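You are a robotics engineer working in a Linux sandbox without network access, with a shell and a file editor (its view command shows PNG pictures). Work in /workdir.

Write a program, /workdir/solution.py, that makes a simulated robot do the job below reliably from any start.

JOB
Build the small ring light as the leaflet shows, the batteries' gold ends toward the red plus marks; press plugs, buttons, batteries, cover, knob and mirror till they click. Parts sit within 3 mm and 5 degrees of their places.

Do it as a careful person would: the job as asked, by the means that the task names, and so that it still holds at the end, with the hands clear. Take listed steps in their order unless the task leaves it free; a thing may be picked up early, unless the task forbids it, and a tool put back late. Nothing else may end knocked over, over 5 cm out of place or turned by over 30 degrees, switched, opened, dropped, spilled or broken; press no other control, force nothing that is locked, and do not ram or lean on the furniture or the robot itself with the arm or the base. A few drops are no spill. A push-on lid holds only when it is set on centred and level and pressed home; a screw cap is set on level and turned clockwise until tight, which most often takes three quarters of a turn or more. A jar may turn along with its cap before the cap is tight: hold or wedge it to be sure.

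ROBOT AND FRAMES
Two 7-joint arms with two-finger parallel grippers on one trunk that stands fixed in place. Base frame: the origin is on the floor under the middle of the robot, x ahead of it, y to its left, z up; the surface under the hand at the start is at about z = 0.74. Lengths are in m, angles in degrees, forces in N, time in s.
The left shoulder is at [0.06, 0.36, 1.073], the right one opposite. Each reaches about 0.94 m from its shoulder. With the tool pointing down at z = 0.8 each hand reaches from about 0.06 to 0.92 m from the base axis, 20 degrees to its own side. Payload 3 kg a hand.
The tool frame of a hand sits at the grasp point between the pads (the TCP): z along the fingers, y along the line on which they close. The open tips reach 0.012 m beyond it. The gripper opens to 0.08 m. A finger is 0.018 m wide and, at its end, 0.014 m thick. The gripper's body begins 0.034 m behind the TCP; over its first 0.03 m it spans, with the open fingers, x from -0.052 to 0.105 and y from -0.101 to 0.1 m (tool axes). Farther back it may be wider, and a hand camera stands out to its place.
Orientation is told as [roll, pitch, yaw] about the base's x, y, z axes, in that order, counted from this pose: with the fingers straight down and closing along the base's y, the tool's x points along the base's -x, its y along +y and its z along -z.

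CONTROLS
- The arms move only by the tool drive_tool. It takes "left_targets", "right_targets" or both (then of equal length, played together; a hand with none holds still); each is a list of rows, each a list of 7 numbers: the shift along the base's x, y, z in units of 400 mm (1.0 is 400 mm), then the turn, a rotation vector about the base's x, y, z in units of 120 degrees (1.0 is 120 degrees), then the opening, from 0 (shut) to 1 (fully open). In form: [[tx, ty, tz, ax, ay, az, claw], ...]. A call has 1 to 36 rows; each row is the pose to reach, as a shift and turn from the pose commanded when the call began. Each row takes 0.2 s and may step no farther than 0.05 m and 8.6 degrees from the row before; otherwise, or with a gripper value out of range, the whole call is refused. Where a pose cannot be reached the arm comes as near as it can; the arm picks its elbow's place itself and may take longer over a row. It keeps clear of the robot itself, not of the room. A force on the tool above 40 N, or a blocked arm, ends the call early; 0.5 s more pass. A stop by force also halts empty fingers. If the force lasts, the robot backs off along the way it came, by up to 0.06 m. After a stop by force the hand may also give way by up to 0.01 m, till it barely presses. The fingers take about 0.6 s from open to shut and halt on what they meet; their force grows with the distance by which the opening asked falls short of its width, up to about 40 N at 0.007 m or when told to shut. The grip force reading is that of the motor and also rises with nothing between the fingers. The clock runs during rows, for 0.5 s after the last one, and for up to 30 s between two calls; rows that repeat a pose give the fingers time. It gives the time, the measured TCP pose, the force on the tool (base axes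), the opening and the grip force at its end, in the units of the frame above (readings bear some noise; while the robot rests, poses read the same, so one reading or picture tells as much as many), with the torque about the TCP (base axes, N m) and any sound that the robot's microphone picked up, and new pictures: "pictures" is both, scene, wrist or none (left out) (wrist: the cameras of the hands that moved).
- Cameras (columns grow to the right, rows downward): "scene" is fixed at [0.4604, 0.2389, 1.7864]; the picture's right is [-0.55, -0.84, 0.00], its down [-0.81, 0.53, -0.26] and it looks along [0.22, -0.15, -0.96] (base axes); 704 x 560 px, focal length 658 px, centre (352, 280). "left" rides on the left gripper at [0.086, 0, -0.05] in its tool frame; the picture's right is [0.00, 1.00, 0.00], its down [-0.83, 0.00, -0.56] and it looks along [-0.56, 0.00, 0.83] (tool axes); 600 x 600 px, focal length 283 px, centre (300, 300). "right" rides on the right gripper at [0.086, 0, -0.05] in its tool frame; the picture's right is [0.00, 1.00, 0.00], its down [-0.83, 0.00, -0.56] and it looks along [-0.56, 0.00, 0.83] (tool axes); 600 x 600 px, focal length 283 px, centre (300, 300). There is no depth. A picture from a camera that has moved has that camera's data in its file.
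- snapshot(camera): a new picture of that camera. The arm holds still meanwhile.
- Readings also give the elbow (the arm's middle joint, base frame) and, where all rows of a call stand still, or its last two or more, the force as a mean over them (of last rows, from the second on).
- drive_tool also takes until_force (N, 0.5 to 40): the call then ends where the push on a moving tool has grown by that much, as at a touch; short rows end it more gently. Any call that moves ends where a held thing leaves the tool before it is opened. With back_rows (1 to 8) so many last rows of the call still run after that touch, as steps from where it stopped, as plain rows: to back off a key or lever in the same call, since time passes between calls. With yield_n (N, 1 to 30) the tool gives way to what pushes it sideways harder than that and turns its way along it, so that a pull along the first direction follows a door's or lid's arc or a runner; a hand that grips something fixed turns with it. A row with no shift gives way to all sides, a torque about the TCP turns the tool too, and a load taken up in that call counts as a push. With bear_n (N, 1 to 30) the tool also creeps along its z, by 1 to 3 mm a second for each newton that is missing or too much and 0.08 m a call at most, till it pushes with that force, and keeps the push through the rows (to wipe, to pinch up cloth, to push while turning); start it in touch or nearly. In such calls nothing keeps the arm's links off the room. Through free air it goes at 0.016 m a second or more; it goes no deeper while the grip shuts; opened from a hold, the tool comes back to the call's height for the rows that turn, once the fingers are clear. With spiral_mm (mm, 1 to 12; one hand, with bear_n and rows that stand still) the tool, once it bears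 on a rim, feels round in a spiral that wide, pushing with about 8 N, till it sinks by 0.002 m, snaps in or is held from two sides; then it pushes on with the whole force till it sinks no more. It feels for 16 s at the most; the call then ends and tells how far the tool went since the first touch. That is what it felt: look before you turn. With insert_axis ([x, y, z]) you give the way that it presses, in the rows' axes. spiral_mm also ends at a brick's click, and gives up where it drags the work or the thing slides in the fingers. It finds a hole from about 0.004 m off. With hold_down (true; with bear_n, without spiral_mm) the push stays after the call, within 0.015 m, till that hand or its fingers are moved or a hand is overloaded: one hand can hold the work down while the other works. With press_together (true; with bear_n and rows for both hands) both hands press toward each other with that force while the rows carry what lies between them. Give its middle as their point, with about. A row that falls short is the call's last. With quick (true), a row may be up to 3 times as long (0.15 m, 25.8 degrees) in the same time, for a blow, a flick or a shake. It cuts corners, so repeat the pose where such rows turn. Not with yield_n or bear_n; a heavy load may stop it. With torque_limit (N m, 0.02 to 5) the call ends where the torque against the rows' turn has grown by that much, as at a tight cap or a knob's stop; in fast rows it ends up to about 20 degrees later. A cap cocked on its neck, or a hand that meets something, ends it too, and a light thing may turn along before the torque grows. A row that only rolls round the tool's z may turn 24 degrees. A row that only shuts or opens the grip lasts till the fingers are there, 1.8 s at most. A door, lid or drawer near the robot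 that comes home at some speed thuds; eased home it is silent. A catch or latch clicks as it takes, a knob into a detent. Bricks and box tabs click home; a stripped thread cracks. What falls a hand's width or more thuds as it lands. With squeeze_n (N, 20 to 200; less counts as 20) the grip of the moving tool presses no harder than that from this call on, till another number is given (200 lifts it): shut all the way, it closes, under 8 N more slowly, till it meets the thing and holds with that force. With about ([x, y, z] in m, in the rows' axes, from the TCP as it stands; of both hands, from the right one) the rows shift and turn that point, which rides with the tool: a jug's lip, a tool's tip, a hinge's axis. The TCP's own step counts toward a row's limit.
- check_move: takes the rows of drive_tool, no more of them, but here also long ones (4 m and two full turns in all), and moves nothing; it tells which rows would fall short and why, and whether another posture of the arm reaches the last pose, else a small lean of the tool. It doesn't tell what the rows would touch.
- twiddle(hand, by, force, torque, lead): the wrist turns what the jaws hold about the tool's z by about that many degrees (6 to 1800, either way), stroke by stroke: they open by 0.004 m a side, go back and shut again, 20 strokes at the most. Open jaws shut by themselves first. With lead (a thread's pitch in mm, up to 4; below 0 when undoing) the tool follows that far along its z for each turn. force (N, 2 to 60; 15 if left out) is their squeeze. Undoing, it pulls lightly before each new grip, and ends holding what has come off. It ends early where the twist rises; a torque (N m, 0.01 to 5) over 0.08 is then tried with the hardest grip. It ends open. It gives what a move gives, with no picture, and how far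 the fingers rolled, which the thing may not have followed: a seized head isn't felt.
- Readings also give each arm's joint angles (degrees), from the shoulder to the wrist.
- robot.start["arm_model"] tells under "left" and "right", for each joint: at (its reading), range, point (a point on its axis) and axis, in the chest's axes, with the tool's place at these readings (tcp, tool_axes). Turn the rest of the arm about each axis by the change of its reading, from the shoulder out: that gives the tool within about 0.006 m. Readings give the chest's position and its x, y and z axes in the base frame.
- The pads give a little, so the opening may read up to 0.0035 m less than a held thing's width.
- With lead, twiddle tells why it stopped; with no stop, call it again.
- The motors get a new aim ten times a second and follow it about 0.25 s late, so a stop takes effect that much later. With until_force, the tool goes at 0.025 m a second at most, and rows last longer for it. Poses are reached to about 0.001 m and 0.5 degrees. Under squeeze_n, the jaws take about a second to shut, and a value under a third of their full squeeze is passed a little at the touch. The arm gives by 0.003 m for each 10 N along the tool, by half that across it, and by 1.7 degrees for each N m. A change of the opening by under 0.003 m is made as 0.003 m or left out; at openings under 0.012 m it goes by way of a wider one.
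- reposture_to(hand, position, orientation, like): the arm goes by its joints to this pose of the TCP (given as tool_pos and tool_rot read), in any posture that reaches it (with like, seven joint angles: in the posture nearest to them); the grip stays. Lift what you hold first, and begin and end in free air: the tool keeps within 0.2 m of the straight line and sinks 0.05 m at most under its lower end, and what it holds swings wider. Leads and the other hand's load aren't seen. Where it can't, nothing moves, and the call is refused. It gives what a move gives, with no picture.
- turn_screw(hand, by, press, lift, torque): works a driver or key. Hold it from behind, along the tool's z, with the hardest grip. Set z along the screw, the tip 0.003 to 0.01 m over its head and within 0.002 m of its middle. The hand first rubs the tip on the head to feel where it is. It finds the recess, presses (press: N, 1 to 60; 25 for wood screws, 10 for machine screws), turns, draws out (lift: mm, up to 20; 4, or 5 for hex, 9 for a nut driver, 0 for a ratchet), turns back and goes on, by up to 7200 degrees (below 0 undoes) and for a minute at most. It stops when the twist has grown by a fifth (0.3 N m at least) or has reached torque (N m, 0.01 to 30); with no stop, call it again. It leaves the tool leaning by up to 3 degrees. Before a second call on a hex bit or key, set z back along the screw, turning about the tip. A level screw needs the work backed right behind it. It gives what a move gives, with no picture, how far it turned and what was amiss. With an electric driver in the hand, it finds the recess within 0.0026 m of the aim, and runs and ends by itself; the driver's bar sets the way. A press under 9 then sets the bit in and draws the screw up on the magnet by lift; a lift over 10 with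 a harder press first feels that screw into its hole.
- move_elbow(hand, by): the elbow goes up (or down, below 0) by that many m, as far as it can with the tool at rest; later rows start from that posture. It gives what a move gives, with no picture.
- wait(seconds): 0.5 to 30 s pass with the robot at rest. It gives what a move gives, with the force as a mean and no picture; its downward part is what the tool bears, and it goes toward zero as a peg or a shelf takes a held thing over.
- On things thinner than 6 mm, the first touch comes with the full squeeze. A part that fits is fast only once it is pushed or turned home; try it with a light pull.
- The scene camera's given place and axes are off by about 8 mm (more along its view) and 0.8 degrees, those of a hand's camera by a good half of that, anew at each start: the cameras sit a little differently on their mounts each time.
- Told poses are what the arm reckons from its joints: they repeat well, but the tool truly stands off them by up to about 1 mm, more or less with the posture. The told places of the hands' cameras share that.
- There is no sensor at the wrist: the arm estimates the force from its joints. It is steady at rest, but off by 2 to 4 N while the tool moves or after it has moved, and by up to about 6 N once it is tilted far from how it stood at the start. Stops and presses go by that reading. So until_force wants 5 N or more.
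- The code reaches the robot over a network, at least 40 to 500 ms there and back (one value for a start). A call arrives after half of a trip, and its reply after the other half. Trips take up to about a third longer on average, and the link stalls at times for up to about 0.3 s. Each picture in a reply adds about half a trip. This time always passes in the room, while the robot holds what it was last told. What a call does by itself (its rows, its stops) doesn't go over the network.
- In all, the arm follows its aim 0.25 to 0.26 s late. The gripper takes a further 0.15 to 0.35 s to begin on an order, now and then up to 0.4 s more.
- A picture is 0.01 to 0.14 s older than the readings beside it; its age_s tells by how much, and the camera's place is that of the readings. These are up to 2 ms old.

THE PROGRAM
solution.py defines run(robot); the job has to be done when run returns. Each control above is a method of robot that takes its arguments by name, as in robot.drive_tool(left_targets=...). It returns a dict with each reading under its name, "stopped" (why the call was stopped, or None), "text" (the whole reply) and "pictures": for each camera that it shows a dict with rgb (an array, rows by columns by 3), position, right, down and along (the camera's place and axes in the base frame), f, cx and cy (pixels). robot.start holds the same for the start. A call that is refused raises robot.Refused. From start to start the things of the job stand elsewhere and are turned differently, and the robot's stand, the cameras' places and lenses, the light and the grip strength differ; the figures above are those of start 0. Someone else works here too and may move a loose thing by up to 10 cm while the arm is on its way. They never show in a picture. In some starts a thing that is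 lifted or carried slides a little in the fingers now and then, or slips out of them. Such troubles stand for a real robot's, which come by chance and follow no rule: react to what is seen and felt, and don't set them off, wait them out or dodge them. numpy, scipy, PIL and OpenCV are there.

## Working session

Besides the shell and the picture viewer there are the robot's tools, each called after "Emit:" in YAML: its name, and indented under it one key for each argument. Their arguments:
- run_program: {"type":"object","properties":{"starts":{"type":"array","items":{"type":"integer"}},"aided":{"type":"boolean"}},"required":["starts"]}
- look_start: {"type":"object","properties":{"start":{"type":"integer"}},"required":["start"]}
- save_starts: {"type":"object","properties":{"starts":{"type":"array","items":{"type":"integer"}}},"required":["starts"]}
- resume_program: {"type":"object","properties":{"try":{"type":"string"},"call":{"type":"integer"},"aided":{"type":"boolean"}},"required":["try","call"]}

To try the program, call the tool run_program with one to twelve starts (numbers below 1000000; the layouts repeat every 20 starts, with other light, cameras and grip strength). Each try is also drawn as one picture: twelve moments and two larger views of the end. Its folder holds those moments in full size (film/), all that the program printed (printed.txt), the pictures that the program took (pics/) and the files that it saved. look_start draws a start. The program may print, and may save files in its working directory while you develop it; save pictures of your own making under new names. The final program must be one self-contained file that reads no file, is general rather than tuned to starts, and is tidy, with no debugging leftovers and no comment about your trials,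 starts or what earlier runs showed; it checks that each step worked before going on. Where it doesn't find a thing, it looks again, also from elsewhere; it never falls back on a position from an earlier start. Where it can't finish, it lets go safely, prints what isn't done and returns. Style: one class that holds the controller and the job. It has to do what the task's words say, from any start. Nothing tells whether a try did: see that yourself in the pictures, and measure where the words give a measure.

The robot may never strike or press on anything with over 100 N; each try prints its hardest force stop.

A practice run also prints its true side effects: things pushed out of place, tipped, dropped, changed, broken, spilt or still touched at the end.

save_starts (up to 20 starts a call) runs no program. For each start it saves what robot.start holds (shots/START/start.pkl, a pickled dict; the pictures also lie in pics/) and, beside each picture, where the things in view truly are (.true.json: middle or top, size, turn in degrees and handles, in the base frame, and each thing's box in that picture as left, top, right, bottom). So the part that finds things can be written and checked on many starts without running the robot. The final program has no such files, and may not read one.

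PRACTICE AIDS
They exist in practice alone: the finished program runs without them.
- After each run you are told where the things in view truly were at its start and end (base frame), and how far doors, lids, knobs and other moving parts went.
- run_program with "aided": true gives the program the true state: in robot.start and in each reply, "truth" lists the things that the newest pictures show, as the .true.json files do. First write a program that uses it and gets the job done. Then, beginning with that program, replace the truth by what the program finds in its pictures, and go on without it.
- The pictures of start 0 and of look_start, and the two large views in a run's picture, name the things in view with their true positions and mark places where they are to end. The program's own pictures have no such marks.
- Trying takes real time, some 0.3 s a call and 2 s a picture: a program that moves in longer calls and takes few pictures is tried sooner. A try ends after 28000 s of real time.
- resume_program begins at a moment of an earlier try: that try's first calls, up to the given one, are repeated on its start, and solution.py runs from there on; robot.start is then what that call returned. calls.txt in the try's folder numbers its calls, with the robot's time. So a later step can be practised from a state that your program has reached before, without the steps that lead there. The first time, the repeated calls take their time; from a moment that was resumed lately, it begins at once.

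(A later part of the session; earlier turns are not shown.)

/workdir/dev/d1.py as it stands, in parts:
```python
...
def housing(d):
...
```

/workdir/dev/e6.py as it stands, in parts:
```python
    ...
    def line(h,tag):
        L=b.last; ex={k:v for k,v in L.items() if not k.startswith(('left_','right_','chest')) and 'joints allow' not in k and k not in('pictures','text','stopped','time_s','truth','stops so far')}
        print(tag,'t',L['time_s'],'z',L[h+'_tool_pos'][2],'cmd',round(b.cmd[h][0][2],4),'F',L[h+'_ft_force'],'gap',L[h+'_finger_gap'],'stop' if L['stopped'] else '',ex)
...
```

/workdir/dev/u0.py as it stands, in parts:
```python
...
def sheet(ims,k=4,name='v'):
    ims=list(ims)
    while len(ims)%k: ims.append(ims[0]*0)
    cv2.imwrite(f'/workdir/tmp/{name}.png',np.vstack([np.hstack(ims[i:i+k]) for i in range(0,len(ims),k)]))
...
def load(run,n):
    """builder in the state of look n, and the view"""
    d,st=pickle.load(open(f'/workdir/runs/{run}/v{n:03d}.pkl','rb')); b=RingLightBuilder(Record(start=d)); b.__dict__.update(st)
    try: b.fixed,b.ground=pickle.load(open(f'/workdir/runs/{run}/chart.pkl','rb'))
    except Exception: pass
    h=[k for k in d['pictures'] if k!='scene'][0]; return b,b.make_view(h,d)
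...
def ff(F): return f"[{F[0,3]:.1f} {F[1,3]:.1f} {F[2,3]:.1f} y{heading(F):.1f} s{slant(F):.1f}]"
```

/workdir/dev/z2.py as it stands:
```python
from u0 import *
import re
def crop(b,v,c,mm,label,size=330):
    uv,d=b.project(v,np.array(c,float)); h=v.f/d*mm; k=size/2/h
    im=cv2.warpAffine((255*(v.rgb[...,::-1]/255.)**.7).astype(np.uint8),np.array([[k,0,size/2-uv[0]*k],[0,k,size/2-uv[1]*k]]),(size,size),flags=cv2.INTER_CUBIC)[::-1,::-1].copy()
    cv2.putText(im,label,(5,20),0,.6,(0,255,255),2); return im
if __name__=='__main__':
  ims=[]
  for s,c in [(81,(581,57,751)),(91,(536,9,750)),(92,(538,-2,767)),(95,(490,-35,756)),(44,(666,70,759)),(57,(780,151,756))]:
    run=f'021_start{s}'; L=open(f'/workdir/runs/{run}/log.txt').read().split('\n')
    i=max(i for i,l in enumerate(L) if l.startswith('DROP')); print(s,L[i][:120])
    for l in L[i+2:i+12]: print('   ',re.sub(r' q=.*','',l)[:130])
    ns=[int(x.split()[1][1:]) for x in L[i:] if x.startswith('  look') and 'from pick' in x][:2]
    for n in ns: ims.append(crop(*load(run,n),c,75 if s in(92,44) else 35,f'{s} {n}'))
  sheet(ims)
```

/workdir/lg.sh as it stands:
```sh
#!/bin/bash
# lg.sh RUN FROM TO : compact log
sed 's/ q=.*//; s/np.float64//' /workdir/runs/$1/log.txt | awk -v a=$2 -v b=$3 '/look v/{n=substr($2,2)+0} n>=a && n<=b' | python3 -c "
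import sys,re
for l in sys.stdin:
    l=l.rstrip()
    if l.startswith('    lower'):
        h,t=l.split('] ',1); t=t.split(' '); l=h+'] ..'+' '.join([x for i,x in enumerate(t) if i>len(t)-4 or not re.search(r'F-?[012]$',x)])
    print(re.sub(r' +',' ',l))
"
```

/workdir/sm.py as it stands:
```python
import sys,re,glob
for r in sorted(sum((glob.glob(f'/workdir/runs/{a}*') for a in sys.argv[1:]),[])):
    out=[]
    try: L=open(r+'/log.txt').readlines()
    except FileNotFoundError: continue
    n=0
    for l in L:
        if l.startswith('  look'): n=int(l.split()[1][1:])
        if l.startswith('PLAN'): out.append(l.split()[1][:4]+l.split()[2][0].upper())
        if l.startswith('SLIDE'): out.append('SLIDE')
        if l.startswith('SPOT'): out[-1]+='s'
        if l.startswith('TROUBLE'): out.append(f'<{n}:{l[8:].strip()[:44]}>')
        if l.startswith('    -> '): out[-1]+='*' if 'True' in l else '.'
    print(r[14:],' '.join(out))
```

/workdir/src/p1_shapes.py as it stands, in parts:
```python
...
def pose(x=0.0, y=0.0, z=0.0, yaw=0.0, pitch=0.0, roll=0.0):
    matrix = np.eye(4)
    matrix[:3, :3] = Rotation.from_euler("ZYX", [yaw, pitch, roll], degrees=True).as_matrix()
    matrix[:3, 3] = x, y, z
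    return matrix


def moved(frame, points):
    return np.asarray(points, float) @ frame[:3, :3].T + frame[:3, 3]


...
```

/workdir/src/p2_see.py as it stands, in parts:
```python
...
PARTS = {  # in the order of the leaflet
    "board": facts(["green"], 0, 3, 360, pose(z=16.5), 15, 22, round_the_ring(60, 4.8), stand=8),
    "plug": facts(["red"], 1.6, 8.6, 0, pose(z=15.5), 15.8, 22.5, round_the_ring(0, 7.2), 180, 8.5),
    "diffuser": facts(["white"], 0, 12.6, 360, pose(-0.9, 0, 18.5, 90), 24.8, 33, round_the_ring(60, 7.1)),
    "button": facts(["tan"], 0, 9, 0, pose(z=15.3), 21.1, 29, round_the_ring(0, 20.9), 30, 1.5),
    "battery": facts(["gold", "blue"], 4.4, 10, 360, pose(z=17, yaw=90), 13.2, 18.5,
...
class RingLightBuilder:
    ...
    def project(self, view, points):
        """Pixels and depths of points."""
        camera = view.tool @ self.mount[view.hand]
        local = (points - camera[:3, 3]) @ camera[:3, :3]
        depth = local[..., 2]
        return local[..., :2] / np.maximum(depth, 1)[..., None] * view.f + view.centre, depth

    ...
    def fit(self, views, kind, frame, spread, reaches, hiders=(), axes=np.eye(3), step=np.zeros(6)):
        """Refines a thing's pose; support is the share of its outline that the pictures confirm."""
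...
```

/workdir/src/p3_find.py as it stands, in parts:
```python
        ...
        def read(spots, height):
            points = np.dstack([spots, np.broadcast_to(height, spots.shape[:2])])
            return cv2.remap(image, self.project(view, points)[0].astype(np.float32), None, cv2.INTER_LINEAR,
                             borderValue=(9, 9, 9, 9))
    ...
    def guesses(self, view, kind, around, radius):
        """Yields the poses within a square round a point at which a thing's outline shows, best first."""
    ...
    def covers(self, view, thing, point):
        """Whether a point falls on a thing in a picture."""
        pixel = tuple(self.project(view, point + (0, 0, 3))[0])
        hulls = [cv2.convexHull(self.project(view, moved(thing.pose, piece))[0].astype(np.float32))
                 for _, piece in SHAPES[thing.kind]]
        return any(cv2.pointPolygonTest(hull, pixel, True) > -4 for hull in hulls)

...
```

Emit:
run_program:
  starts: [81,91,92,95,44,57]

```text
start 81: the program ran to its end; ended at 824 s after 596 calls; force stops 0; side effects: none; picture: runs/022_start81/film.png
truly, at the start (base frame, m): ring light housing middle [0.608, 0.068, 0.753], turned 101.0 degrees; curved lamp board middle [0.655, 0.392, 0.757], turned -93.0 degrees; curved diffuser middle [0.694, -0.246, 0.75], turned -77.0 degrees; curved lamp board middle [0.597, 0.395, 0.757], turned -93.0 degrees; curved diffuser middle [0.638, -0.259, 0.75], turned -77.0 degrees; curved lamp board middle [0.539, 0.398, 0.757], turned -93.0 degrees; curved diffuser middle [0.581, -0.271, 0.75], turned -77.0 degrees; link plug middle [0.651, 0.262, 0.748], turned -93.0 degrees; lock button middle [0.668, -0.119, 0.749], turned -77.0 degrees; link plug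 middle [0.599, 0.265, 0.748], turned -93.0 degrees; lock button middle [0.614, -0.131, 0.749], turned -77.0 degrees; link plug middle [0.547, 0.267, 0.748], turned -93.0 degrees; lock button middle [0.561, -0.143, 0.749], turned -77.0 degrees; blue battery middle [0.465, 0.434, 0.755], turned -93.0 degrees; blue battery middle [0.461, 0.349, 0.755], turned -93.0 degrees; battery cover middle [0.523, -0.318, 0.749], turned -77.0 degrees
truly, at the end (base frame, m): ring light housing middle [0.603, 0.068, 0.753], turned 102.0 degrees; curved diffuser middle [0.54, 0.008, 0.754], turned 162.0 degrees; curved diffuser middle [0.521, 0.099, 0.754], turned 41.0 degrees; curved diffuser middle [0.61, 0.069, 0.754], turned -78.0 degrees; link plug middle [0.601, 0.009, 0.753], turned -116.0 degrees; lock button middle [0.493, 0.045, 0.766], turned -51.0 degrees; link plug middle [0.578, 0.121, 0.752], turned 175.0 degrees; lock button middle [0.578, 0.121, 0.766], turned -32.0 degrees; lock button middle [0.601, 0.009, 0.766], turned -66.0 degrees; blue battery middle [0.676, 0.083, 0.757], turned 102.0 degrees; blue battery middle [0.658, 0.08, 0.758], turned 102.0 degrees; battery cover middle [0.667, 0.081, 0.764], turned -78.0 degrees; dimmer knob middle [0.71, 0.09, 0.757], turned -66.0 degrees; small round mirror middle [0.557, 0.059, 0.757], turned -50.0 degrees; left ring light part tray middle [0.56, 0.355, 0.746], turned -93.0 degrees; right ring light part tray middle [0.594, -0.225, 0.746], turned -77.0 degrees
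T: DROP board
T: DROP diffuser
T: DROP button
T: DROP battery
The ring light is built.

start 91: the program ran to its end; ended at 824 s after 475 calls; force stops 0; side effects: none; picture: runs/022_start91/film.png
truly, at the start (base frame, m): ring light housing middle [0.525, -0.019, 0.753], turned -79.0 degrees; curved lamp board middle [0.628, 0.291, 0.757], turned -94.0 degrees; curved diffuser middle [0.637, -0.348, 0.75], turned -93.0 degrees; curved lamp board middle [0.57, 0.295, 0.757], turned -94.0 degrees; curved diffuser middle [0.579, -0.345, 0.75], turned -93.0 degrees; curved lamp board middle [0.512, 0.299, 0.757], turned -94.0 degrees; curved diffuser middle [0.521, -0.342, 0.75], turned -93.0 degrees; link plug middle [0.62, 0.161, 0.748], turned -94.0 degrees; lock button middle [0.645, -0.218, 0.749], turned -93.0 degrees; link plug middle [0.568, 0.165, 0.748], turned -94.0 degrees; lock button middle [0.59, -0.216, 0.749], turned -93.0 degrees; link plug middle [0.516, 0.168, 0.748], turned -94.0 degrees; lock button middle [0.535, -0.213, 0.749], turned -93.0 degrees; blue battery middle [0.438, 0.337, 0.755], turned -94.0 degrees; blue battery middle [0.432, 0.252, 0.755], turned -94.0 degrees; battery cover middle [0.452, -0.372, 0.749], turned -93.0 degrees
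truly, at the end (base frame, m): ring light housing middle [0.525, -0.018, 0.753], turned -79.0 degrees; curved lamp board middle [0.606, -0.05, 0.75], turned -139.0 degrees; curved diffuser middle [0.587, 0.042, 0.754], turned -18.0 degrees; curved lamp board middle [0.587, 0.042, 0.75], turned -18.0 degrees; curved diffuser middle [0.517, -0.02, 0.754], turned 101.0 degrees; curved lamp board middle [0.517, -0.02, 0.75], turned 101.0 degrees; curved diffuser middle [0.606, -0.05, 0.754], turned -139.0 degrees; link plug middle [0.549, -0.072, 0.752], turned 173.0 degrees; lock button middle [0.533, 0.008, 0.751], turned 61.0 degrees; link plug middle [0.635, 0.004, 0.753], turned -66.0 degrees; lock button middle [0.549, -0.072, 0.766], turned -66.0 degrees; link plug middle [0.527, 0.04, 0.752], turned -114.0 degrees; lock button middle [0.635, 0.004, 0.766], turned -66.0 degrees; blue battery middle [0.438, 0.337, 0.755], turned -94.0 degrees; blue battery middle [0.432, 0.252, 0.755], turned -94.0 degrees; battery cover middle [0.452, -0.372, 0.749], turned -93.0 degrees
T: DROP button
T: the button was not where it had been
T: the button was not where it had been
T: the button was not where it had been
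T: the button was not where it had been
T: the button was not where it had been
T: the button was not where it had been
Not done: button, battery, battery, mirror, knob, cover.

start 92: the program ran to its end; ended at 780 s after 420 calls; force stops 0; side effects: none; picture: runs/022_start92/film.png
truly, at the start (base frame, m): ring light housing middle [0.523, 0.06, 0.753], turned -90.0 degrees; curved lamp board middle [0.61, 0.359, 0.757], turned -92.0 degrees; curved diffuser middle [0.639, -0.233, 0.75], turned -77.0 degrees; curved lamp board middle [0.552, 0.361, 0.757], turned -92.0 degrees; curved diffuser middle [0.583, -0.246, 0.75], turned -77.0 degrees; curved lamp board middle [0.494, 0.363, 0.757], turned -92.0 degrees; curved diffuser middle [0.526, -0.259, 0.75], turned -77.0 degrees; link plug middle [0.607, 0.229, 0.748], turned -92.0 degrees; lock button middle [0.613, -0.106, 0.749], turned -77.0 degrees; link plug middle [0.555, 0.231, 0.748], turned -92.0 degrees; lock button middle [0.559, -0.118, 0.749], turned -77.0 degrees; link plug middle [0.503, 0.233, 0.748], turned -92.0 degrees; lock button middle [0.505, -0.13, 0.749], turned -77.0 degrees; blue battery middle [0.419, 0.399, 0.755], turned -92.0 degrees; blue battery middle [0.416, 0.314, 0.755], turned -92.0 degrees; battery cover middle [0.468, -0.305, 0.749], turned -77.0 degrees
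truly, at the end (base frame, m): ring light housing middle [0.519, 0.061, 0.753], turned -90.0 degrees; curved lamp board middle [0.592, 0.015, 0.75], turned -150.0 degrees; curved diffuser middle [0.593, 0.015, 0.754], turned -149.0 degrees; curved lamp board middle [0.511, 0.061, 0.75], turned 90.0 degrees; curved diffuser middle [0.592, 0.108, 0.754], turned -30.0 degrees; curved diffuser middle [0.511, 0.061, 0.754], turned 90.0 degrees; link plug middle [0.533, 0.004, 0.752], turned 126.0 degrees; lock button middle [0.613, -0.106, 0.749], turned -77.0 degrees; link plug middle [0.533, 0.119, 0.752], turned -137.0 degrees; lock button middle [0.495, -0.056, 0.751], turned -122.0 degrees; lock button middle [0.505, -0.13, 0.749], turned -77.0 degrees; blue battery middle [0.419, 0.399, 0.755], turned -92.0 degrees; blue battery middle [0.416, 0.314, 0.755], turned -92.0 degrees; battery cover middle [0.468, -0.305, 0.749], turned -77.0 degrees; dimmer knob middle [0.432, 0.235, 0.751], turned -92.0 degrees; small round mirror middle [0.445, -0.193, 0.749], turned -77.0 degrees
T: DROP board
T: DROP plug
T: DROP diffuser
T: DROP button
T: the right hand did not arrive: stopped in row 2 (right hand): the forc
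T: the right hand did not arrive: stopped in row 2 (right hand): the forc
T: the right hand did not arrive: stopped in row 2 (right hand): the forc
T: the right hand did not arrive: stopped in row 2 (right hand): the forc
T: the right hand did not arrive: stopped in row 2 (right hand): the forc
Not done: button, button, button, battery, battery, mirror, knob, cover.

start 95: the program ran to its end; ended at 1108 s after 733 calls; force stops 0; side effects: none; picture: runs/022_start95/film.png
truly, at the start (base frame, m): ring light housing middle [0.584, 0.001, 0.753], turned -89.0 degrees; curved lamp board middle [0.674, 0.367, 0.757], turned -82.0 degrees; curved diffuser middle [0.685, -0.301, 0.75], turned -93.0 degrees; curved lamp board middle [0.616, 0.359, 0.757], turned -82.0 degrees; curved diffuser middle [0.627, -0.298, 0.75], turned -93.0 degrees; curved lamp board middle [0.559, 0.352, 0.757], turned -82.0 degrees; curved diffuser middle [0.569, -0.296, 0.75], turned -93.0 degrees; link plug middle [0.693, 0.238, 0.748], turned -82.0 degrees; lock button middle [0.693, -0.172, 0.749], turned -93.0 degrees; link plug middle [0.641, 0.231, 0.748], turned -82.0 degrees; lock button middle [0.638, -0.169, 0.749], turned -93.0 degrees; link plug middle [0.59, 0.225, 0.748], turned -82.0 degrees; lock button middle [0.583, -0.166, 0.749], turned -93.0 degrees; blue battery middle [0.479, 0.374, 0.755], turned -82.0 degrees; blue battery middle [0.49, 0.29, 0.755], turned -82.0 degrees; battery cover middle [0.5, -0.325, 0.749], turned -93.0 degrees
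truly, at the end (base frame, m): ring light housing middle [0.582, 0.003, 0.753], turned -90.0 degrees; curved diffuser middle [0.656, 0.049, 0.754], turned -30.0 degrees; curved diffuser middle [0.574, 0.004, 0.754], turned 90.0 degrees; curved lamp board middle [0.656, 0.05, 0.75], turned -30.0 degrees; curved diffuser middle [0.656, -0.043, 0.754], turned -150.0 degrees; link plug middle [0.596, -0.054, 0.753], turned 172.0 degrees; lock button middle [0.695, 0.003, 0.766], turned -78.0 degrees; link plug middle [0.596, 0.06, 0.752], turned -128.0 degrees; lock button middle [0.596, -0.054, 0.766], turned -78.0 degrees; link plug middle [0.695, 0.003, 0.752], turned -68.0 degrees; lock button middle [0.596, 0.06, 0.766], turned -77.0 degrees; blue battery middle [0.526, 0.003, 0.757], turned -88.0 degrees; blue battery middle [0.507, 0.003, 0.757], turned -90.0 degrees; battery cover middle [0.5, -0.325, 0.749], turned -93.0 degrees; dimmer knob middle [0.519, 0.215, 0.751], turned -82.0 degrees; small round mirror middle [0.612, -0.032, 0.766], turned -69.0 degrees
T: the right hand did not arrive: stopped in row 3 (right hand): the forc
T: the diffuser was not where it had been
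T: DROP mirror
T: a mirror is nowhere to be seen
T: a mirror is nowhere to be seen
T: a mirror is nowhere to be seen
T: a mirror is nowhere to be seen
T: a mirror is nowhere to be seen
T: a mirror is nowhere to be seen
Not done: mirror, knob, cover.

start 44: the program ran to its end; ended at 386 s after 265 calls; force stops 0; side effects: none; picture: runs/022_start44/film.png
truly, at the start (base frame, m): ring light housing middle [0.652, 0.096, 0.753], turned 82.0 degrees; curved lamp board middle [0.716, 0.451, 0.757], turned -79.0 degrees; curved diffuser middle [0.748, -0.232, 0.75], turned -85.0 degrees; curved lamp board middle [0.66, 0.44, 0.757], turned -79.0 degrees; curved diffuser middle [0.69, -0.237, 0.75], turned -85.0 degrees; curved lamp board middle [0.603, 0.428, 0.757], turned -79.0 degrees; curved diffuser middle [0.633, -0.243, 0.75], turned -85.0 degrees; link plug middle [0.744, 0.324, 0.748], turned -79.0 degrees; lock button middle [0.738, -0.102, 0.749], turned -85.0 degrees; link plug middle [0.693, 0.314, 0.748], turned -79.0 degrees; lock button middle [0.683, -0.107, 0.749], turned -85.0 degrees; link plug middle [0.642, 0.304, 0.748], turned -79.0 degrees; lock button middle [0.628, -0.112, 0.749], turned -85.0 degrees; blue battery middle [0.522, 0.446, 0.755], turned -79.0 degrees; blue battery middle [0.538, 0.362, 0.755], turned -79.0 degrees; battery cover middle [0.569, -0.282, 0.749], turned -85.0 degrees
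truly, at the end (base frame, m): ring light housing middle [0.651, 0.097, 0.753], turned 81.0 degrees; curved lamp board middle [0.572, 0.061, 0.75], turned 142.0 degrees; curved diffuser middle [0.748, -0.232, 0.75], turned -85.0 degrees; curved lamp board middle [0.659, 0.096, 0.75], turned -99.0 degrees; curved diffuser middle [0.69, -0.237, 0.75], turned -85.0 degrees; curved lamp board middle [0.586, 0.154, 0.75], turned 21.0 degrees; curved diffuser middle [0.633, -0.243, 0.75], turned -85.0 degrees; link plug middle [0.629, 0.042, 0.752], turned -133.0 degrees; lock button middle [0.738, -0.102, 0.749], turned -85.0 degrees; link plug middle [0.49, 0.0, 0.744], turned -69.0 degrees; lock button middle [0.683, -0.107, 0.749], turned -85.0 degrees; link plug middle [0.54, 0.114, 0.752], turned -86.0 degrees; lock button middle [0.628, -0.112, 0.749], turned -85.0 degrees; blue battery middle [0.523, 0.446, 0.755], turned -79.0 degrees; blue battery middle [0.54, 0.362, 0.755], turned -79.0 degrees; battery cover middle [0.569, -0.282, 0.749], turned -85.0 degrees
T: the plug was not where it had been
T: a finger landed on something
T: the left hand did not arrive: stopped in row 3 (left hand): the force 
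T: the left hand did not arrive: stopped in row 3 (left hand): the force 
T: DROP plug
Not done: plug, diffuser, diffuser, diffuser, button, button, button, battery, battery, mirror, knob, cover.

start 57: the program ran to its end; ended at 1349 s after 772 calls; force stops 0; side effects: none; picture: runs/022_start57/film.png
truly, at the start (base frame, m): ring light housing middle [0.671, 0.112, 0.753], turned -82.0 degrees; curved lamp board middle [0.78, 0.42, 0.757], turned -92.0 degrees; curved diffuser middle [0.747, -0.224, 0.75], turned -91.0 degrees; curved lamp board middle [0.722, 0.421, 0.757], turned -92.0 degrees; curved diffuser middle [0.689, -0.223, 0.75], turned -91.0 degrees; curved lamp board middle [0.664, 0.423, 0.757], turned -92.0 degrees; curved diffuser middle [0.631, -0.223, 0.75], turned -91.0 degrees; link plug middle [0.778, 0.29, 0.748], turned -92.0 degrees; lock button middle [0.75, -0.094, 0.749], turned -91.0 degrees; link plug middle [0.726, 0.291, 0.748], turned -92.0 degrees; lock button middle [0.695, -0.093, 0.749], turned -91.0 degrees; link plug middle [0.674, 0.293, 0.748], turned -92.0 degrees; lock button middle [0.64, -0.093, 0.749], turned -91.0 degrees; blue battery middle [0.589, 0.458, 0.755], turned -92.0 degrees; blue battery middle [0.587, 0.373, 0.755], turned -92.0 degrees; battery cover middle [0.563, -0.255, 0.749], turned -91.0 degrees
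truly, at the end (base frame, m): ring light housing middle [0.665, 0.113, 0.753], turned -82.0 degrees; curved diffuser middle [0.731, 0.169, 0.754], turned -22.0 degrees; curved diffuser middle [0.658, 0.112, 0.754], turned 98.0 degrees; curved diffuser middle [0.744, 0.077, 0.754], turned -142.0 degrees; link plug middle [0.776, 0.128, 0.753], turned -85.0 degrees; lock button middle [0.67, 0.171, 0.766], turned 109.0 degrees; link plug middle [0.67, 0.171, 0.752], turned -103.0 degrees; lock button middle [0.686, 0.058, 0.766], turned -83.0 degrees; link plug middle [0.686, 0.058, 0.752], turned 180.0 degrees; lock button middle [0.776, 0.128, 0.766], turned -72.0 degrees; blue battery middle [0.591, 0.102, 0.757], turned -82.0 degrees; battery cover middle [0.6, 0.104, 0.764], turned -82.0 degrees; dimmer knob middle [0.556, 0.098, 0.757], turned -84.0 degrees; small round mirror middle [0.711, 0.119, 0.757], turned -94.0 degrees; left ring light part tray middle [0.686, 0.381, 0.746], turned -92.0 degrees; right ring light part tray middle [0.654, -0.181, 0.746], turned -91.0 degrees
T: DROP plug
T: the fingers closed to 17.4 mm instead of 15.8 mm
T: DROP plug
T: the right hand did not arrive: stopped in row 11 (right hand): the hel
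T: DROP button
T: DROP button
T: DROP battery
T: the left hand did not arrive: stopped in row 1 (left hand): the held t
The ring light is built.
```

```bash
cd /workdir; python3 sm.py 022; n=$(python3 sm.py 022_start44 | grep -o '<[0-9]*' | head -1 | tr -d '<'); ./lg.sh 022_start44 $((n-2)) 99 | cut -c1-170 | head -90
```

```text
022_start44 boarL. boarL. boarL. plugL <28:the plug was not where it had been advance>p> plugL <31:a finger landed on something advance>pick>gr> plugL* plugL* plugL <39:the left hand did not arrive: stopped in row> plugL <41:the left hand did not arrive: stopped in row> plugL <43:DROP plug advance>place>travel>sweep> plugL plugLs. plugLs.
022_start57 boarL. boarL. boarL. plugL <28:DROP plug advance>place>travel>sweep> plugL plugL <33:the fingers closed to 17.4 mm instead of 15.> plugLs. plugL* plugL <41:DROP plug advance>place>travel>sweep> plugL plugL* plugL* diffR. diffRs. diffL. diffRs <63:the right hand did not arrive: stopped in ro> diffL diffRs. diffL. buttR <75:DROP button advance>place>travel>sweep> buttL buttRs. buttL* buttR* buttL <89:DROP button advance>place>travel>sweep> buttL buttL* battL <97:DROP battery advance>place>travel>sweep> battL battLs. battL* battL.* mirrL <111:the left hand did not arrive: stopped in row> mirrL* knobL...* coveR*
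022_start81 boarL. boarL. boarL <24:DROP board advance>place>travel>sweep> boarL. plugL* plugL* plugL* diffR <40:DROP diffuser advance>place>travel>sweep> diffL. diffR. diffR. buttR* buttR <58:DROP button advance>place>travel>sweep> buttL buttL* buttR* battL <69:DROP battery advance>place>travel>sweep> battL battL* battL.* mirrR* knobL* coveR*
022_start91 boarL. boarL. boarL. plugL* plugL* plugL* diffR. diffR. diffR. buttR* buttR* buttR <55:DROP button advance>place>travel>sweep> buttL <62:the button was not where it had been advance> buttL <69:the button was not where it had been advance> buttL <76:the button was not where it had been advance> buttL <83:the button was not where it had been advance> buttL <90:the button was not where it had been advance> buttL <97:the button was not where it had been advance>
022_start92 boarL <20:DROP board advance>place>travel>sweep> boarL. boarL. boarL. plugL* plugL* plugL <41:DROP plug advance>place>travel>sweep> plugL plugL* diffR. diffR <53:DROP diffuser advance>place>travel>sweep> diffL diffL. diffR. buttR <66:DROP button advance>place>travel>sweep> buttL buttR <75:the right hand did not arrive: stopped in ro> buttR <77:the right hand did not arrive: stopped in ro> buttR <79:the right hand did not arrive: stopped in ro> buttR <81:the right hand did not arrive: stopped in ro> buttR <83:the right hand did not arrive: stopped in ro>
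022_start95 boarL. boarL. boarLs. boarL. plugL* plugL* plugL* diffR. diffR <45:the right hand did not arrive: stopped in ro> diffR. diffR <51:the diffuser was not where it had been advan> diffR. buttR....* buttR...* buttR* battL* battL.* mirrR <73:DROP mirror advance>place>travel>sweep> <85:a mirror is nowhere to be seen advance>searc> <97:a mirror is nowhere to be seen advance>searc> <109:a mirror is nowhere to be seen advance>searc> <121:a mirror is nowhere to be seen advance>searc> <133:a mirror is nowhere to be seen advance>searc> <145:a mirror is nowhere to be seen advance>searc>
 look v026 left [581.7 164.4 801.6 y-67.8 s0.5] t=187.0 from lies_in
 fit housing [606.3 103.6 739.8 y171.9 s0.0] step [ 0.04 -0.15 -0.26 0. -0. -0.04] sup 0.94
 fit board [582.0 164.3 744.4 y112.0 s0.5] step [ 0.24 -0.57 -0.2 0.43 0.12 0.12] sup 0.79
PLAN plug left cost 0.3 at [692.5 315.0 759.2 y0.0 s0.0] makeshift False cpu 0.2
 look v027 left [684.4 360.4 802.0 y-0.1 s0.3] t=191.2 from pick
 park left swivel 90 -> 11
 look v028 left [692.2 315.5 802.1 y-0.0 s0.2] t=198.3 from pick
 refit plug in track_part [693.2 314.3 743.7 y-0.0 s0.0] step [ 0.77 -0.71 0.01 0. 0. -0. ] sup 0.05
TROUBLE the plug was not where it had been advance>pick>track_part
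 look v029 left [647.3 318.6 909.8 y-4.0 s0.3] t=201.0 from look_at
 find plug [668.0 380.4 743.7 y-0.0 s0.0] 1.75
PLAN plug left cost 0.2 at [668.0 380.4 759.2 y-0.0 s0.0] makeshift False cpu 0.2
 look v030 left [660.1 335.1 802.0 y0.1 s0.3] t=204.3 from pick
 look v031 left [668.0 380.4 802.5 y0.2 s0.3] t=206.4 from pick
 refit plug in track_part [667.9 380.5 743.6 y0.0 s0.0] step [-0.09 0.03 -0.05 -0. 0. 0. ] sup 0.89
 grasp off [ 1.02 -0.26 4.46] gap 24.9 F [-2.6 1. 8.9] grip 0.3
TROUBLE a finger landed on something advance>pick>grasp>grasp
PLAN plug left cost 0.3 at [641.8 304.4 759.2 y-0.0 s0.0] makeshift False cpu 0.2
 look v032 left [633.9 349.7 802.5 y0.1 s0.3] t=212.9 from pick
 look v033 left [642.3 304.3 802.0 y0.2 s0.2] t=215.0 from pick
 refit plug in track_part [642.1 304.3 743.9 y0.0 s0.0] step [ 0.26 -0.06 0.24 0. -0. 0. ] sup 0.89
 grasp off [0.23 0.06 0.4 ] gap 15.4 F [ 0.4 -0.9 0. ] grip 42.1
 look v034 left [541.2 113.1 801.9 y-7.9 s0.4] t=223.8 from place
 refit plug in track_held [540.6 113.1 786.3 y-7.9 s0.5] step [-0.47 -0.03 -0.08 -0. 0.03 0. ] sup 0.99
 refit housing in track_housing [606.2 103.5 740.1 y171.9 s0.0] step [-0.04 -0.31 0.01 -0. -0. -0.01] sup 0.87
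 lower [541.4 112.7 762.9 y-8.1 s0.0] ..17.4(0.2,-0.2)F3 8.5(-0.1,0.1)F5 7.3(-0.4,-0.1)F5 7.0(-0.4,-0.1)F7/-2,2 6.4(-0.4,0.1)F8/-1,0 5.3(-0.1,0.2)F9/-2,1 4.8(-0.1,0.2)F11
 -> True 0.5 gap 15.4
PLAN plug left cost 0.5 at [743.1 325.4 759.2 y-0.0 s0.0] makeshift False cpu 0.1
 look v035 left [735.2 369.8 802.7 y0.0 s0.2] t=246.9 from pick
 look v036 left [743.4 324.9 802.8 y0.0 s0.2] t=249.1 from pick
 refit plug in track_part [743.8 325.3 743.9 y0.0 s0.0] step [ 0.62 -0.13 0.18 0. 0. 0. ] sup 0.89
 grasp off [ 0.55 -0.48 0.32] gap 15.4 F [ 0. -0.3 0.1] grip 41.7
 look v037 left [631.1 41.6 802.1 y-68.2 s0.3] t=258.8 from place
 refit plug in track_held [630.8 42.2 786.5 y-68.2 s0.3] step [-0.72 0.02 -0.09 -0. 0.04 0. ] sup 1.00
 refit housing in track_housing [605.8 104.4 740.1 y171.7 s0.0] step [-0.45 0.95 0.04 0. -0. -0.25] sup 0.83
 lower [630.4 42.4 762.9 y-68.3 s0.0] ..7.4(-0.3,0.2)F3 6.9(-0.3,0.2)F6 6.6(-0.1,0.2)F8/-2,1 5.5(-0.2,0.4)F8/-2,1 5.2(-0.2,0.4)F9/-1,0 4.5(-0.1,0.2)F11/-2,0 1.1(-0.2,0.4)
 -> True 0.9 gap 14.8
PLAN plug left cost 1.1 at [667.9 380.5 759.1 y30.0 s0.0] makeshift False cpu 0.1
 look v038 left [637.3 419.5 801.0 y29.8 s0.2] t=283.3 from pick
 look v039 left [667.8 380.4 801.3 y29.8 s0.2] t=285.4 from pick
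 refit plug in track_part [668.1 380.2 743.6 y0.0 s0.0] step [ 0.25 -0.27 -0.05 0. 0. 0. ] sup 0.85
 grasp off [0.97 0. 4.71] gap 25.8 F [ 0.5 -0.3 0. ] grip 0.1
TROUBLE the left hand did not arrive: stopped in row 3 (left hand): the force on the tool changed by as much as was asked; the commanded pose now lies on the row's line, 
PLAN plug left cost 1.1 at [668.1 380.2 759.1 y-30.0 s0.0] makeshift False cpu 0.1
 look v040 left [637.6 341.6 801.7 y-29.9 s0.3] t=292.9 from pick
 look v041 left [667.7 380.4 801.8 y-29.9 s0.3] t=295.0 from pick
 refit plug in track_part [668.6 380.6 743.6 y0.0 s0.0] step [ 0.48 0.4 -0.02 0. 0. -0. ] sup 0.89
 grasp off [ 0.99 -0.19 4.73] gap 25.8 F [ 0.1 -1.1 -0.6] grip 0.2
TROUBLE the left hand did not arrive: stopped in row 3 (left hand): the force on the tool changed by as much as was asked; the commanded pose now lies on the row's line, 
PLAN plug left cost 1.4 at [668.6 380.6 759.1 y60.0 s0.0] makeshift False cpu 0.1
 look v042 left [621.5 403.2 801.7 y60.0 s0.6] t=303.8 from pick
 look v043 left [668.3 381.0 801.6 y60.1 s0.4] t=305.8 from pick
 refit plug in track_part [669.0 380.2 744.0 y0.0 s0.0] step [ 0.36 -0.41 0.48 0. 0. -0. ] sup 0.83
 grasp off [ 0.24 0.91 -0.55] gap 15.1 F [ 1.4 -0.3 -0.2] grip 42.3
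DROP plug [646.7 156.2 802.1 y51.7 s0.0] [646.5 156.7 801.9 y51.7 s0.3] in housing [-32.69 -57.62] gap 0.0
TROUBLE DROP plug advance>place>travel>sweep
 look v044 left [603.6 171.5 909.4 y-19.1 s0.3] t=320.8 from look_at
 find plug [651.2 166.6 743.7 y0.0 s0.0] 1.46
PLAN plug left cost 62.9 at [651.2 166.6 759.2 y-30.0 s0.0] makeshift False cpu 0.1
 look v045 left [620.8 127.4 801.8 y-30.1 s0.3] t=323.9 from pick
 look v046 left [651.1 166.6 802.1 y-30.1 s0.3] t=325.9 from pick
 refit plug in track_part [648.7 165.4 749.0 y0.0 s0.0] step [-2.46 -1.2 5.29 0. -0. 0. ] sup 0.42
 FALLEN [645.7 163.0 756.6 y-63.3 s71.7] up [-0.08 0.95 0.31] sup 0.95
PLAN plug left cost 2.5 at [645.4 167.0 765.5 y-84.9 s0.0] makeshift False cpu 0.0
 look v047 left [592.6 163.4 801.6 y-85.0 s0.3] t=332.3 from pick
 look v048 left [645.5 167.1 801.9 y-85.0 s0.3] t=334.3 from pick
 refit plug in track_part [645.9 163.2 756.2 y-63.3 s71.7] step [-0.07 0.43 0.14 -0. -0. -0. ] sup 0.97
 FALLEN [645.9 163.2 756.2 y-63.3 s71.7] up [-0.08 0.95 0.31] sup 0.97
 grasp off [0.26 0.41 0.22] gap 15.7 F [-0.3 -0.1 0.4] grip 41.9
SPOT [490.0 10.0 740.1 y-60.0 s0.0] hand [493.8 3.4 759.6 y-60.0 s43.0] cpu 1.0
 lower [493.8 3.4 759.6 y-60.0 s43.0] ..-1.8(-0.0,0.1)F-1 -2.9(0.1,-0.1)F-1 -2.8(0.1,-0.1)F-1
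 -> False -2.9 gap 15.7
 look v049 left [454.6 38.5 910.5 y-39.3 s0.3] t=358.0 from look_at
 find plug [490.5 2.8 743.7 y0.0 s0.0] 1.92
PLAN plug left cost 0.8 at [490.5 2.8 759.2 y-45.0 s0.0] makeshift False cpu 0.1
 look v050 left [515.2 34.3 801.9 y-44.7 s0.3] t=361.1 from pick
 look v051 left [491.4 2.9 801.8 y-44.7 s0.3] t=363.0 from pick
 refit plug in track_part [492.6 1.4 739.9 y0.0 s0.0] step [ 2.15 -1.46 -3.77 0. 0. 0. ] sup 0.91
 FALLEN [492.6 1.4 739.9 y0.0 s0.0] up [ 0. -0. 1.] sup 0.91
 grasp off [ 0.36 -0.25 0.18] gap 14.6 F [ 0.5 0.6 -0.8] grip 41.9
SPOT [490.0 0.0 740.1 y-45.0 s0.0] hand [490.0 0.0 755.6 y-45.0 s0.0] cpu 1.3
 look v052 left [490.7 -0.1 801.9 y-44.7 s0.3] t=372.4 from set_down
 refit plug in track_held [490.3 0.4 786.3 y-44.7 s0.3] step [-0.61 -0.03 -0.08 0. 0.02 0. ] sup 0.94
 lower [490.5 -0.4 755.7 y-45.0 s0.0] ..0.0(-0.1,-0.4)F3 -0.2(0.4,-0.4)F7/1,-0 0.0(0.0,0.5)F0
 -> False -0.2 gap 14.6
 park left swivel 32 -> 10
END
```

```bash
cd /workdir; ./lg.sh 022_start95 43 47 | cut -c1-150; echo; ./lg.sh 022_start92 67 77 | cut -c1-150; echo; ./lg.sh 022_start91 56 62 | cut -c1-150; cd dev; cat > z4.py <<'EOF'
from z2 import *
ims=[crop(*load('022_start44',31),(668,380,744),60,'44'),crop(*load('022_start44',29),(668,400,744),110,'44'),crop(*load('022_start95',45),moved(load('022_start95',45)[1].tool,(0,0,-55)),80,'95 45'),crop(*load('022_start95',74),(612,-32,766),70,'95 74'),
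crop(*load('022_start92',74),(495,-56,751),40,'92'),crop(*load('022_start92',75),(495,-56,751),40,'92'),crop(*load('022_start91',61),(533,8,751),35,'91'),crop(*load('022_start91',62),(533,8,751),35,'91')]
sheet(ims)
EOF
python3 z4.py
```

```text
 look v043 right [660.7 -53.0 802.4 y30.1 s0.9] t=368.8 from lies_in
 fit housing [628.3 3.1 738.7 y0.0 s0.0] step [-0.01 -0.32 -0.18 0. -0. -0.05] sup 0.82
 fit diffuser [661.1 -53.8 745.5 y-59.8 s0.7] step [-0.17 0.2 -0.29 0.59 0.27 0.12] sup 0.85
PLAN diffuser right cost 1.7 at [635.4 -298.9 762.1 y-92.6 s0.0] makeshift False cpu 0.1
 look v044 right [672.9 -301.1 802.7 y-92.5 s0.4] t=374.9 from pick
 park right swivel 97 -> 11
 look v045 right [635.3 -299.3 802.9 y-92.8 s0.3] t=383.3 from pick
 refit diffuser in track_part [637.9 -299.3 742.6 y-3.0 s0.0] step [ 1.63 -0.27 -1. 0. -0. -0.39] sup 0.53
 grasp off [ 1.21 -0.37 6.99] gap 32.7 F [-1.2 0.2 1.6] grip 0.0
TROUBLE the right hand did not arrive: stopped in row 3 (right hand): the force on the tool changed by as much as was asked; the commanded pose now li
PLAN diffuser right cost 5.4 at [693.0 -303.2 762.1 y-93.7 s0.0] makeshift False cpu 0.1
 look v046 right [729.6 -305.9 802.2 y-93.8 s0.4] t=392.2 from pick
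 look v047 right [692.8 -303.7 801.6 y-93.8 s0.4] t=394.3 from pick
 refit diffuser in track_part [695.5 -301.9 742.0 y-2.9 s0.0] step [ 1.52 1.39 -1.6 -0. -0. 0.81] sup 0.94
 grasp off [ 0.15 -0.32 -0.25] gap 24.4 F [-1.3 -0.3 1.6] grip 42.0

 look v067 left [496.8 31.9 910.2 y-36.9 s0.4] t=673.1 from look_at
 look v068 left [488.4 -2.7 910.6 y7.8 s0.4] t=677.8 from look_at
 look v069 left [532.6 14.5 850.4 y-82.1 s0.2] t=683.7 from look_at
 look v070 left [421.6 351.6 980.7 y-1.6 s0.2] t=689.2 from look_at
 look v071 left [436.1 108.8 980.6 y-33.6 s0.3] t=693.6 from look_at
 find button [495.2 -57.9 743.7 y-0.0 s0.0] 1.53
PLAN button left cost 1.0 at [495.2 -57.9 759.0 y-75.0 s0.0] makeshift False cpu 0.2
 look v072 left [530.9 -46.6 802.0 y-75.3 s0.3] t=698.1 from pick
 park left swivel 77 -> 11
 look v073 left [495.3 -58.3 802.0 y-75.0 s0.4] t=707.5 from pick
 refit button in track_part [494.1 -57.7 743.9 y-0.0 s0.0] step [-1.08 0.16 0.19 -0. -0. -0. ] sup 0.27
 FALLEN [490.2 -54.4 748.8 y-28.5 s82.4] up [ 0.87 -0.48 0.13] sup 0.89
PLAN button right cost 9.4 at [494.1 -56.6 756.3 y151.2 s0.0] makeshift False cpu 0.2
 park left swivel 53 -> 9
 look v074 right [507.9 -16.7 802.4 y151.1 s0.2] t=721.7 from pick
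 look v075 right [494.1 -55.8 802.7 y151.1 s0.2] t=724.6 from pick
 refit button in track_part [490.5 -53.9 750.1 y-28.5 s82.4] step [-1.26 0.68 0.24 -0. -0. -0. ] sup 0.96
 FALLEN [490.5 -53.9 750.1 y-28.5 s82.4] up [ 0.87 -0.48 0.13] sup 0.96
 grasp off [1.29 0.99 7.34] gap 30.0 F [0. 0.3 3.5] grip 0.1
TROUBLE the right hand did not arrive: stopped in row 2 (right hand): the force on the tool changed by as much as was asked; the commanded pose now li
PLAN button right cost 37.4 at [494.4 -56.0 757.6 y151.2 s0.0] makeshift False cpu 0.3
 look v076 right [507.7 -17.4 801.6 y151.1 s0.2] t=733.1 from pick
 look v077 right [494.2 -56.4 801.7 y151.1 s0.2] t=736.0 from pick
 refit button in track_part [490.6 -54.0 750.1 y-28.5 s82.4] step [-0.02 -0.09 0.14 -0. -0. -0. ] sup 0.98
 FALLEN [490.6 -54.0 750.1 y-28.5 s82.4] up [ 0.87 -0.48 0.13] sup 0.98
 grasp off [0.21 0.23 7.5 ] gap 30.0 F [ 1.2 -0.3 3.2] grip 0.6
TROUBLE the right hand did not arrive: stopped in row 2 (right hand): the force on the tool changed by as much as was asked; the commanded pose now li
PLAN button right cost 62.4 at [494.5 -56.2 757.6 y151.2 s0.0] makeshift False cpu 0.3

 look v056 left [488.5 66.7 910.3 y-34.4 s0.2] t=575.5 from look_at
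 look v057 left [481.3 32.3 910.8 y10.5 s0.4] t=580.1 from look_at
 look v058 left [524.8 50.5 850.6 y-79.6 s0.3] t=585.9 from look_at
 look v059 left [428.4 288.6 980.5 y-11.1 s0.3] t=591.0 from look_at
 park left swivel 35 -> 12
 look v060 right [444.3 -69.8 980.1 y36.9 s0.3] t=598.0 from look_at
 find button [536.2 10.0 743.6 y-0.0 s0.0] 1.50
PLAN button left cost 50.4 at [536.2 10.0 758.9 y-15.0 s0.0] makeshift False cpu 0.1
 park right swivel 8 -> 8
 look v061 left [540.3 53.5 802.2 y-14.4 s0.2] t=605.6 from pick
 look v062 left [536.2 10.1 802.1 y-14.8 s0.2] t=608.2 from pick
 refit button in track_part [532.2 8.1 745.6 y0.0 s0.0] step [-4.05 -1.94 1.92 -0. -0. 0. ] sup 0.34
 FALLEN [532.2 8.1 745.6 y0.0 s0.0] up [-0. 0. 1.] sup 0.34
TROUBLE the button was not where it had been advance>pick>track_part
```

View /workdir/tmp/v.png

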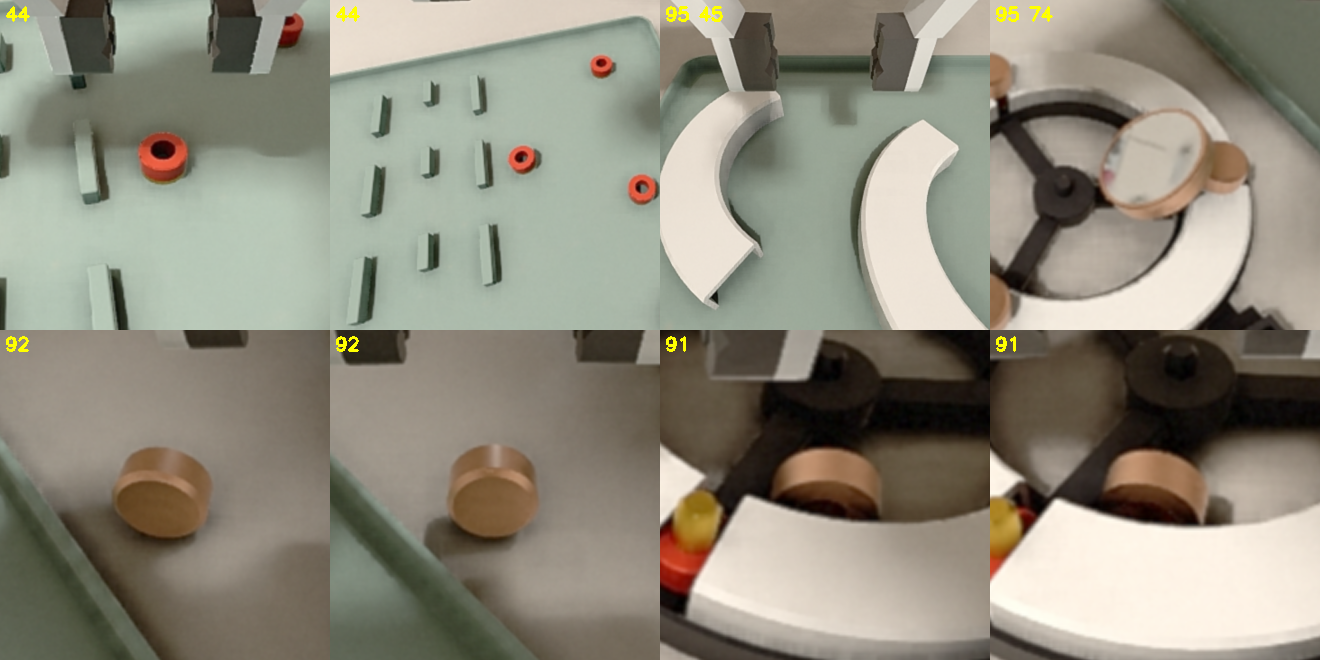

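```bash
cd /workdir/dev; export OMP_NUM_THREADS=1 OPENBLAS_NUM_THREADS=1; cat > z5.py <<'EOF'
from z2 import *
b0,_=load('022_start44',15); B=sorted([p for p in b0.loose if p.kind=='board'],key=lambda p:p.pose[0,3]); print([ff(p.pose) for p in B])
def local(b,v,F,half,z,k=5):
    g=np.stack(np.mgrid[half:-half:-1/k,half:-half:-1/k],-1); P=moved(F,np.dstack([g,np.zeros(g.shape[:2])])); P[...,2]=b.table+z
    im=(255*(cv2.remap(v.rgb,b.project(v,P)[0].astype('f'),None,cv2.INTER_CUBIC)[...,::-1].clip(0,255)/255)**.9).astype('B')
    for t in range(-half,half,10):
        c=int((half-t)*k); cv2.line(im,(c,0),(c,8+10*(t==0)),(0,0,255)); cv2.line(im,(0,c),(8+10*(t==0),c),(0,0,255))
        for u in range(-half,half,10): cv2.circle(im,(c,int((half-u)*k)),1,(0,0,255),-1)
    return im
ims=[local(*load('022_start44',29),B[1].pose,60,11.6)]
# battery cradles: a late view over the left tray
run='022_start57'; b0,_=load(run,15); T=[p for p in b0.loose if p.kind=='battery']; print([ff(p.pose) for p in T])
L=open(f'/workdir/runs/{run}/log.txt').read().split('\n')
ns=[int(l.split()[1][1:]) for l in L if l.startswith('  look') and 'left' in l and 'from pick' in l and int(l.split()[1][1:])>95]; print(ns)
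best=min(ns[2:],key=lambda n:np.linalg.norm((load(run,n)[1].tool-T[1].pose)[:2,3])); print(best)
for n in ns[2:]: print(n,ff(load(run,n)[1].tool))
ims.append(local(*load(run,ns[-1]),T[1].pose,60,9))
sheet(ims,2)
for run,k,ns,c in[('022_start95','mirror',(74,75,76),(612,-32)),('022_start91','button',(56,57,58),(533,8)),('022_start92','button',(67,68,69),(495,-56)),('021_start44','diffuser',(52,53,54),(678,69))]:
  for n in ns:
    b,v=load(run,n); seated=[Record(kind=s.kind,pose=b.housing@s.pose) for s in b.seats if s.filled]; alike=[o for o in b.loose+seated if PARTS[o.kind].colours==PARTS[k].colours]
    for rise in(0,14):
        o=[]
        for g,sc in b.guesses(v,k,np.r_[b.last_seen[k],b.table+3.6+rise],190):
            t=b.fit([v],k,g,(4,4,.7,0,0,4),(4,2.5,1.5)); cov=any(b.covers(v,x,g[:3,3]) for x in alike); d=np.linalg.norm(g[:2,3]-c)
            if not cov or d<25: o.append(f"{'*' if d<25 else ''}{'C' if cov else ''}{sc:.2f}+{t.support:.2f}")
        print(run[-2:],k,n,rise,*o)
EOF
python3 z5.py
```

```text
['[614.2 431.3 751.6 y11.6 s0.0]', '[671.0 442.8 751.6 y11.6 s0.0]', '[727.9 454.3 751.6 y11.4 s0.0]']
['[586.3 374.3 747.3 y-2.3 s0.0]', '[589.0 459.1 747.3 y-2.4 s0.0]']
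[96, 97, 99, 100, 101, 102, 104, 105, 107, 108, 110, 111, 113, 114, 116, 117]
108
99 [567.8 125.9 802.3 y-58.0 s0.4]
100 [614.0 149.6 801.7 y-58.1 s0.3]
101 [558.3 144.0 802.3 y-83.1 s0.2]
102 [611.2 149.4 802.1 y-83.2 s0.3]
104 [542.6 55.2 801.5 y0.1 s0.4]
105 [550.1 10.4 801.6 y0.2 s0.4]
107 [625.6 456.8 802.0 y-92.4 s0.3]
108 [588.7 458.4 802.1 y-92.4 s0.3]
110 [590.8 -107.2 801.9 y-45.0 s0.3]
111 [567.6 -138.9 802.0 y-45.0 s0.3]
113 [592.5 -101.6 802.0 y-45.0 s0.2]
114 [569.0 -133.6 802.5 y-45.0 s0.2]
116 [594.5 340.3 802.1 y0.0 s0.3]
117 [602.1 295.3 802.4 y0.1 s0.2]Traceback (most recent call last):
  File "/workdir/dev/z5.py", line 24, in <module>
    for g,sc in b.guesses(v,k,np.r_[b.last_seen[k],b.table+3.6+rise],190):
                                    ~~~~~~~~~~~^^^
KeyError: 'mirror'
```

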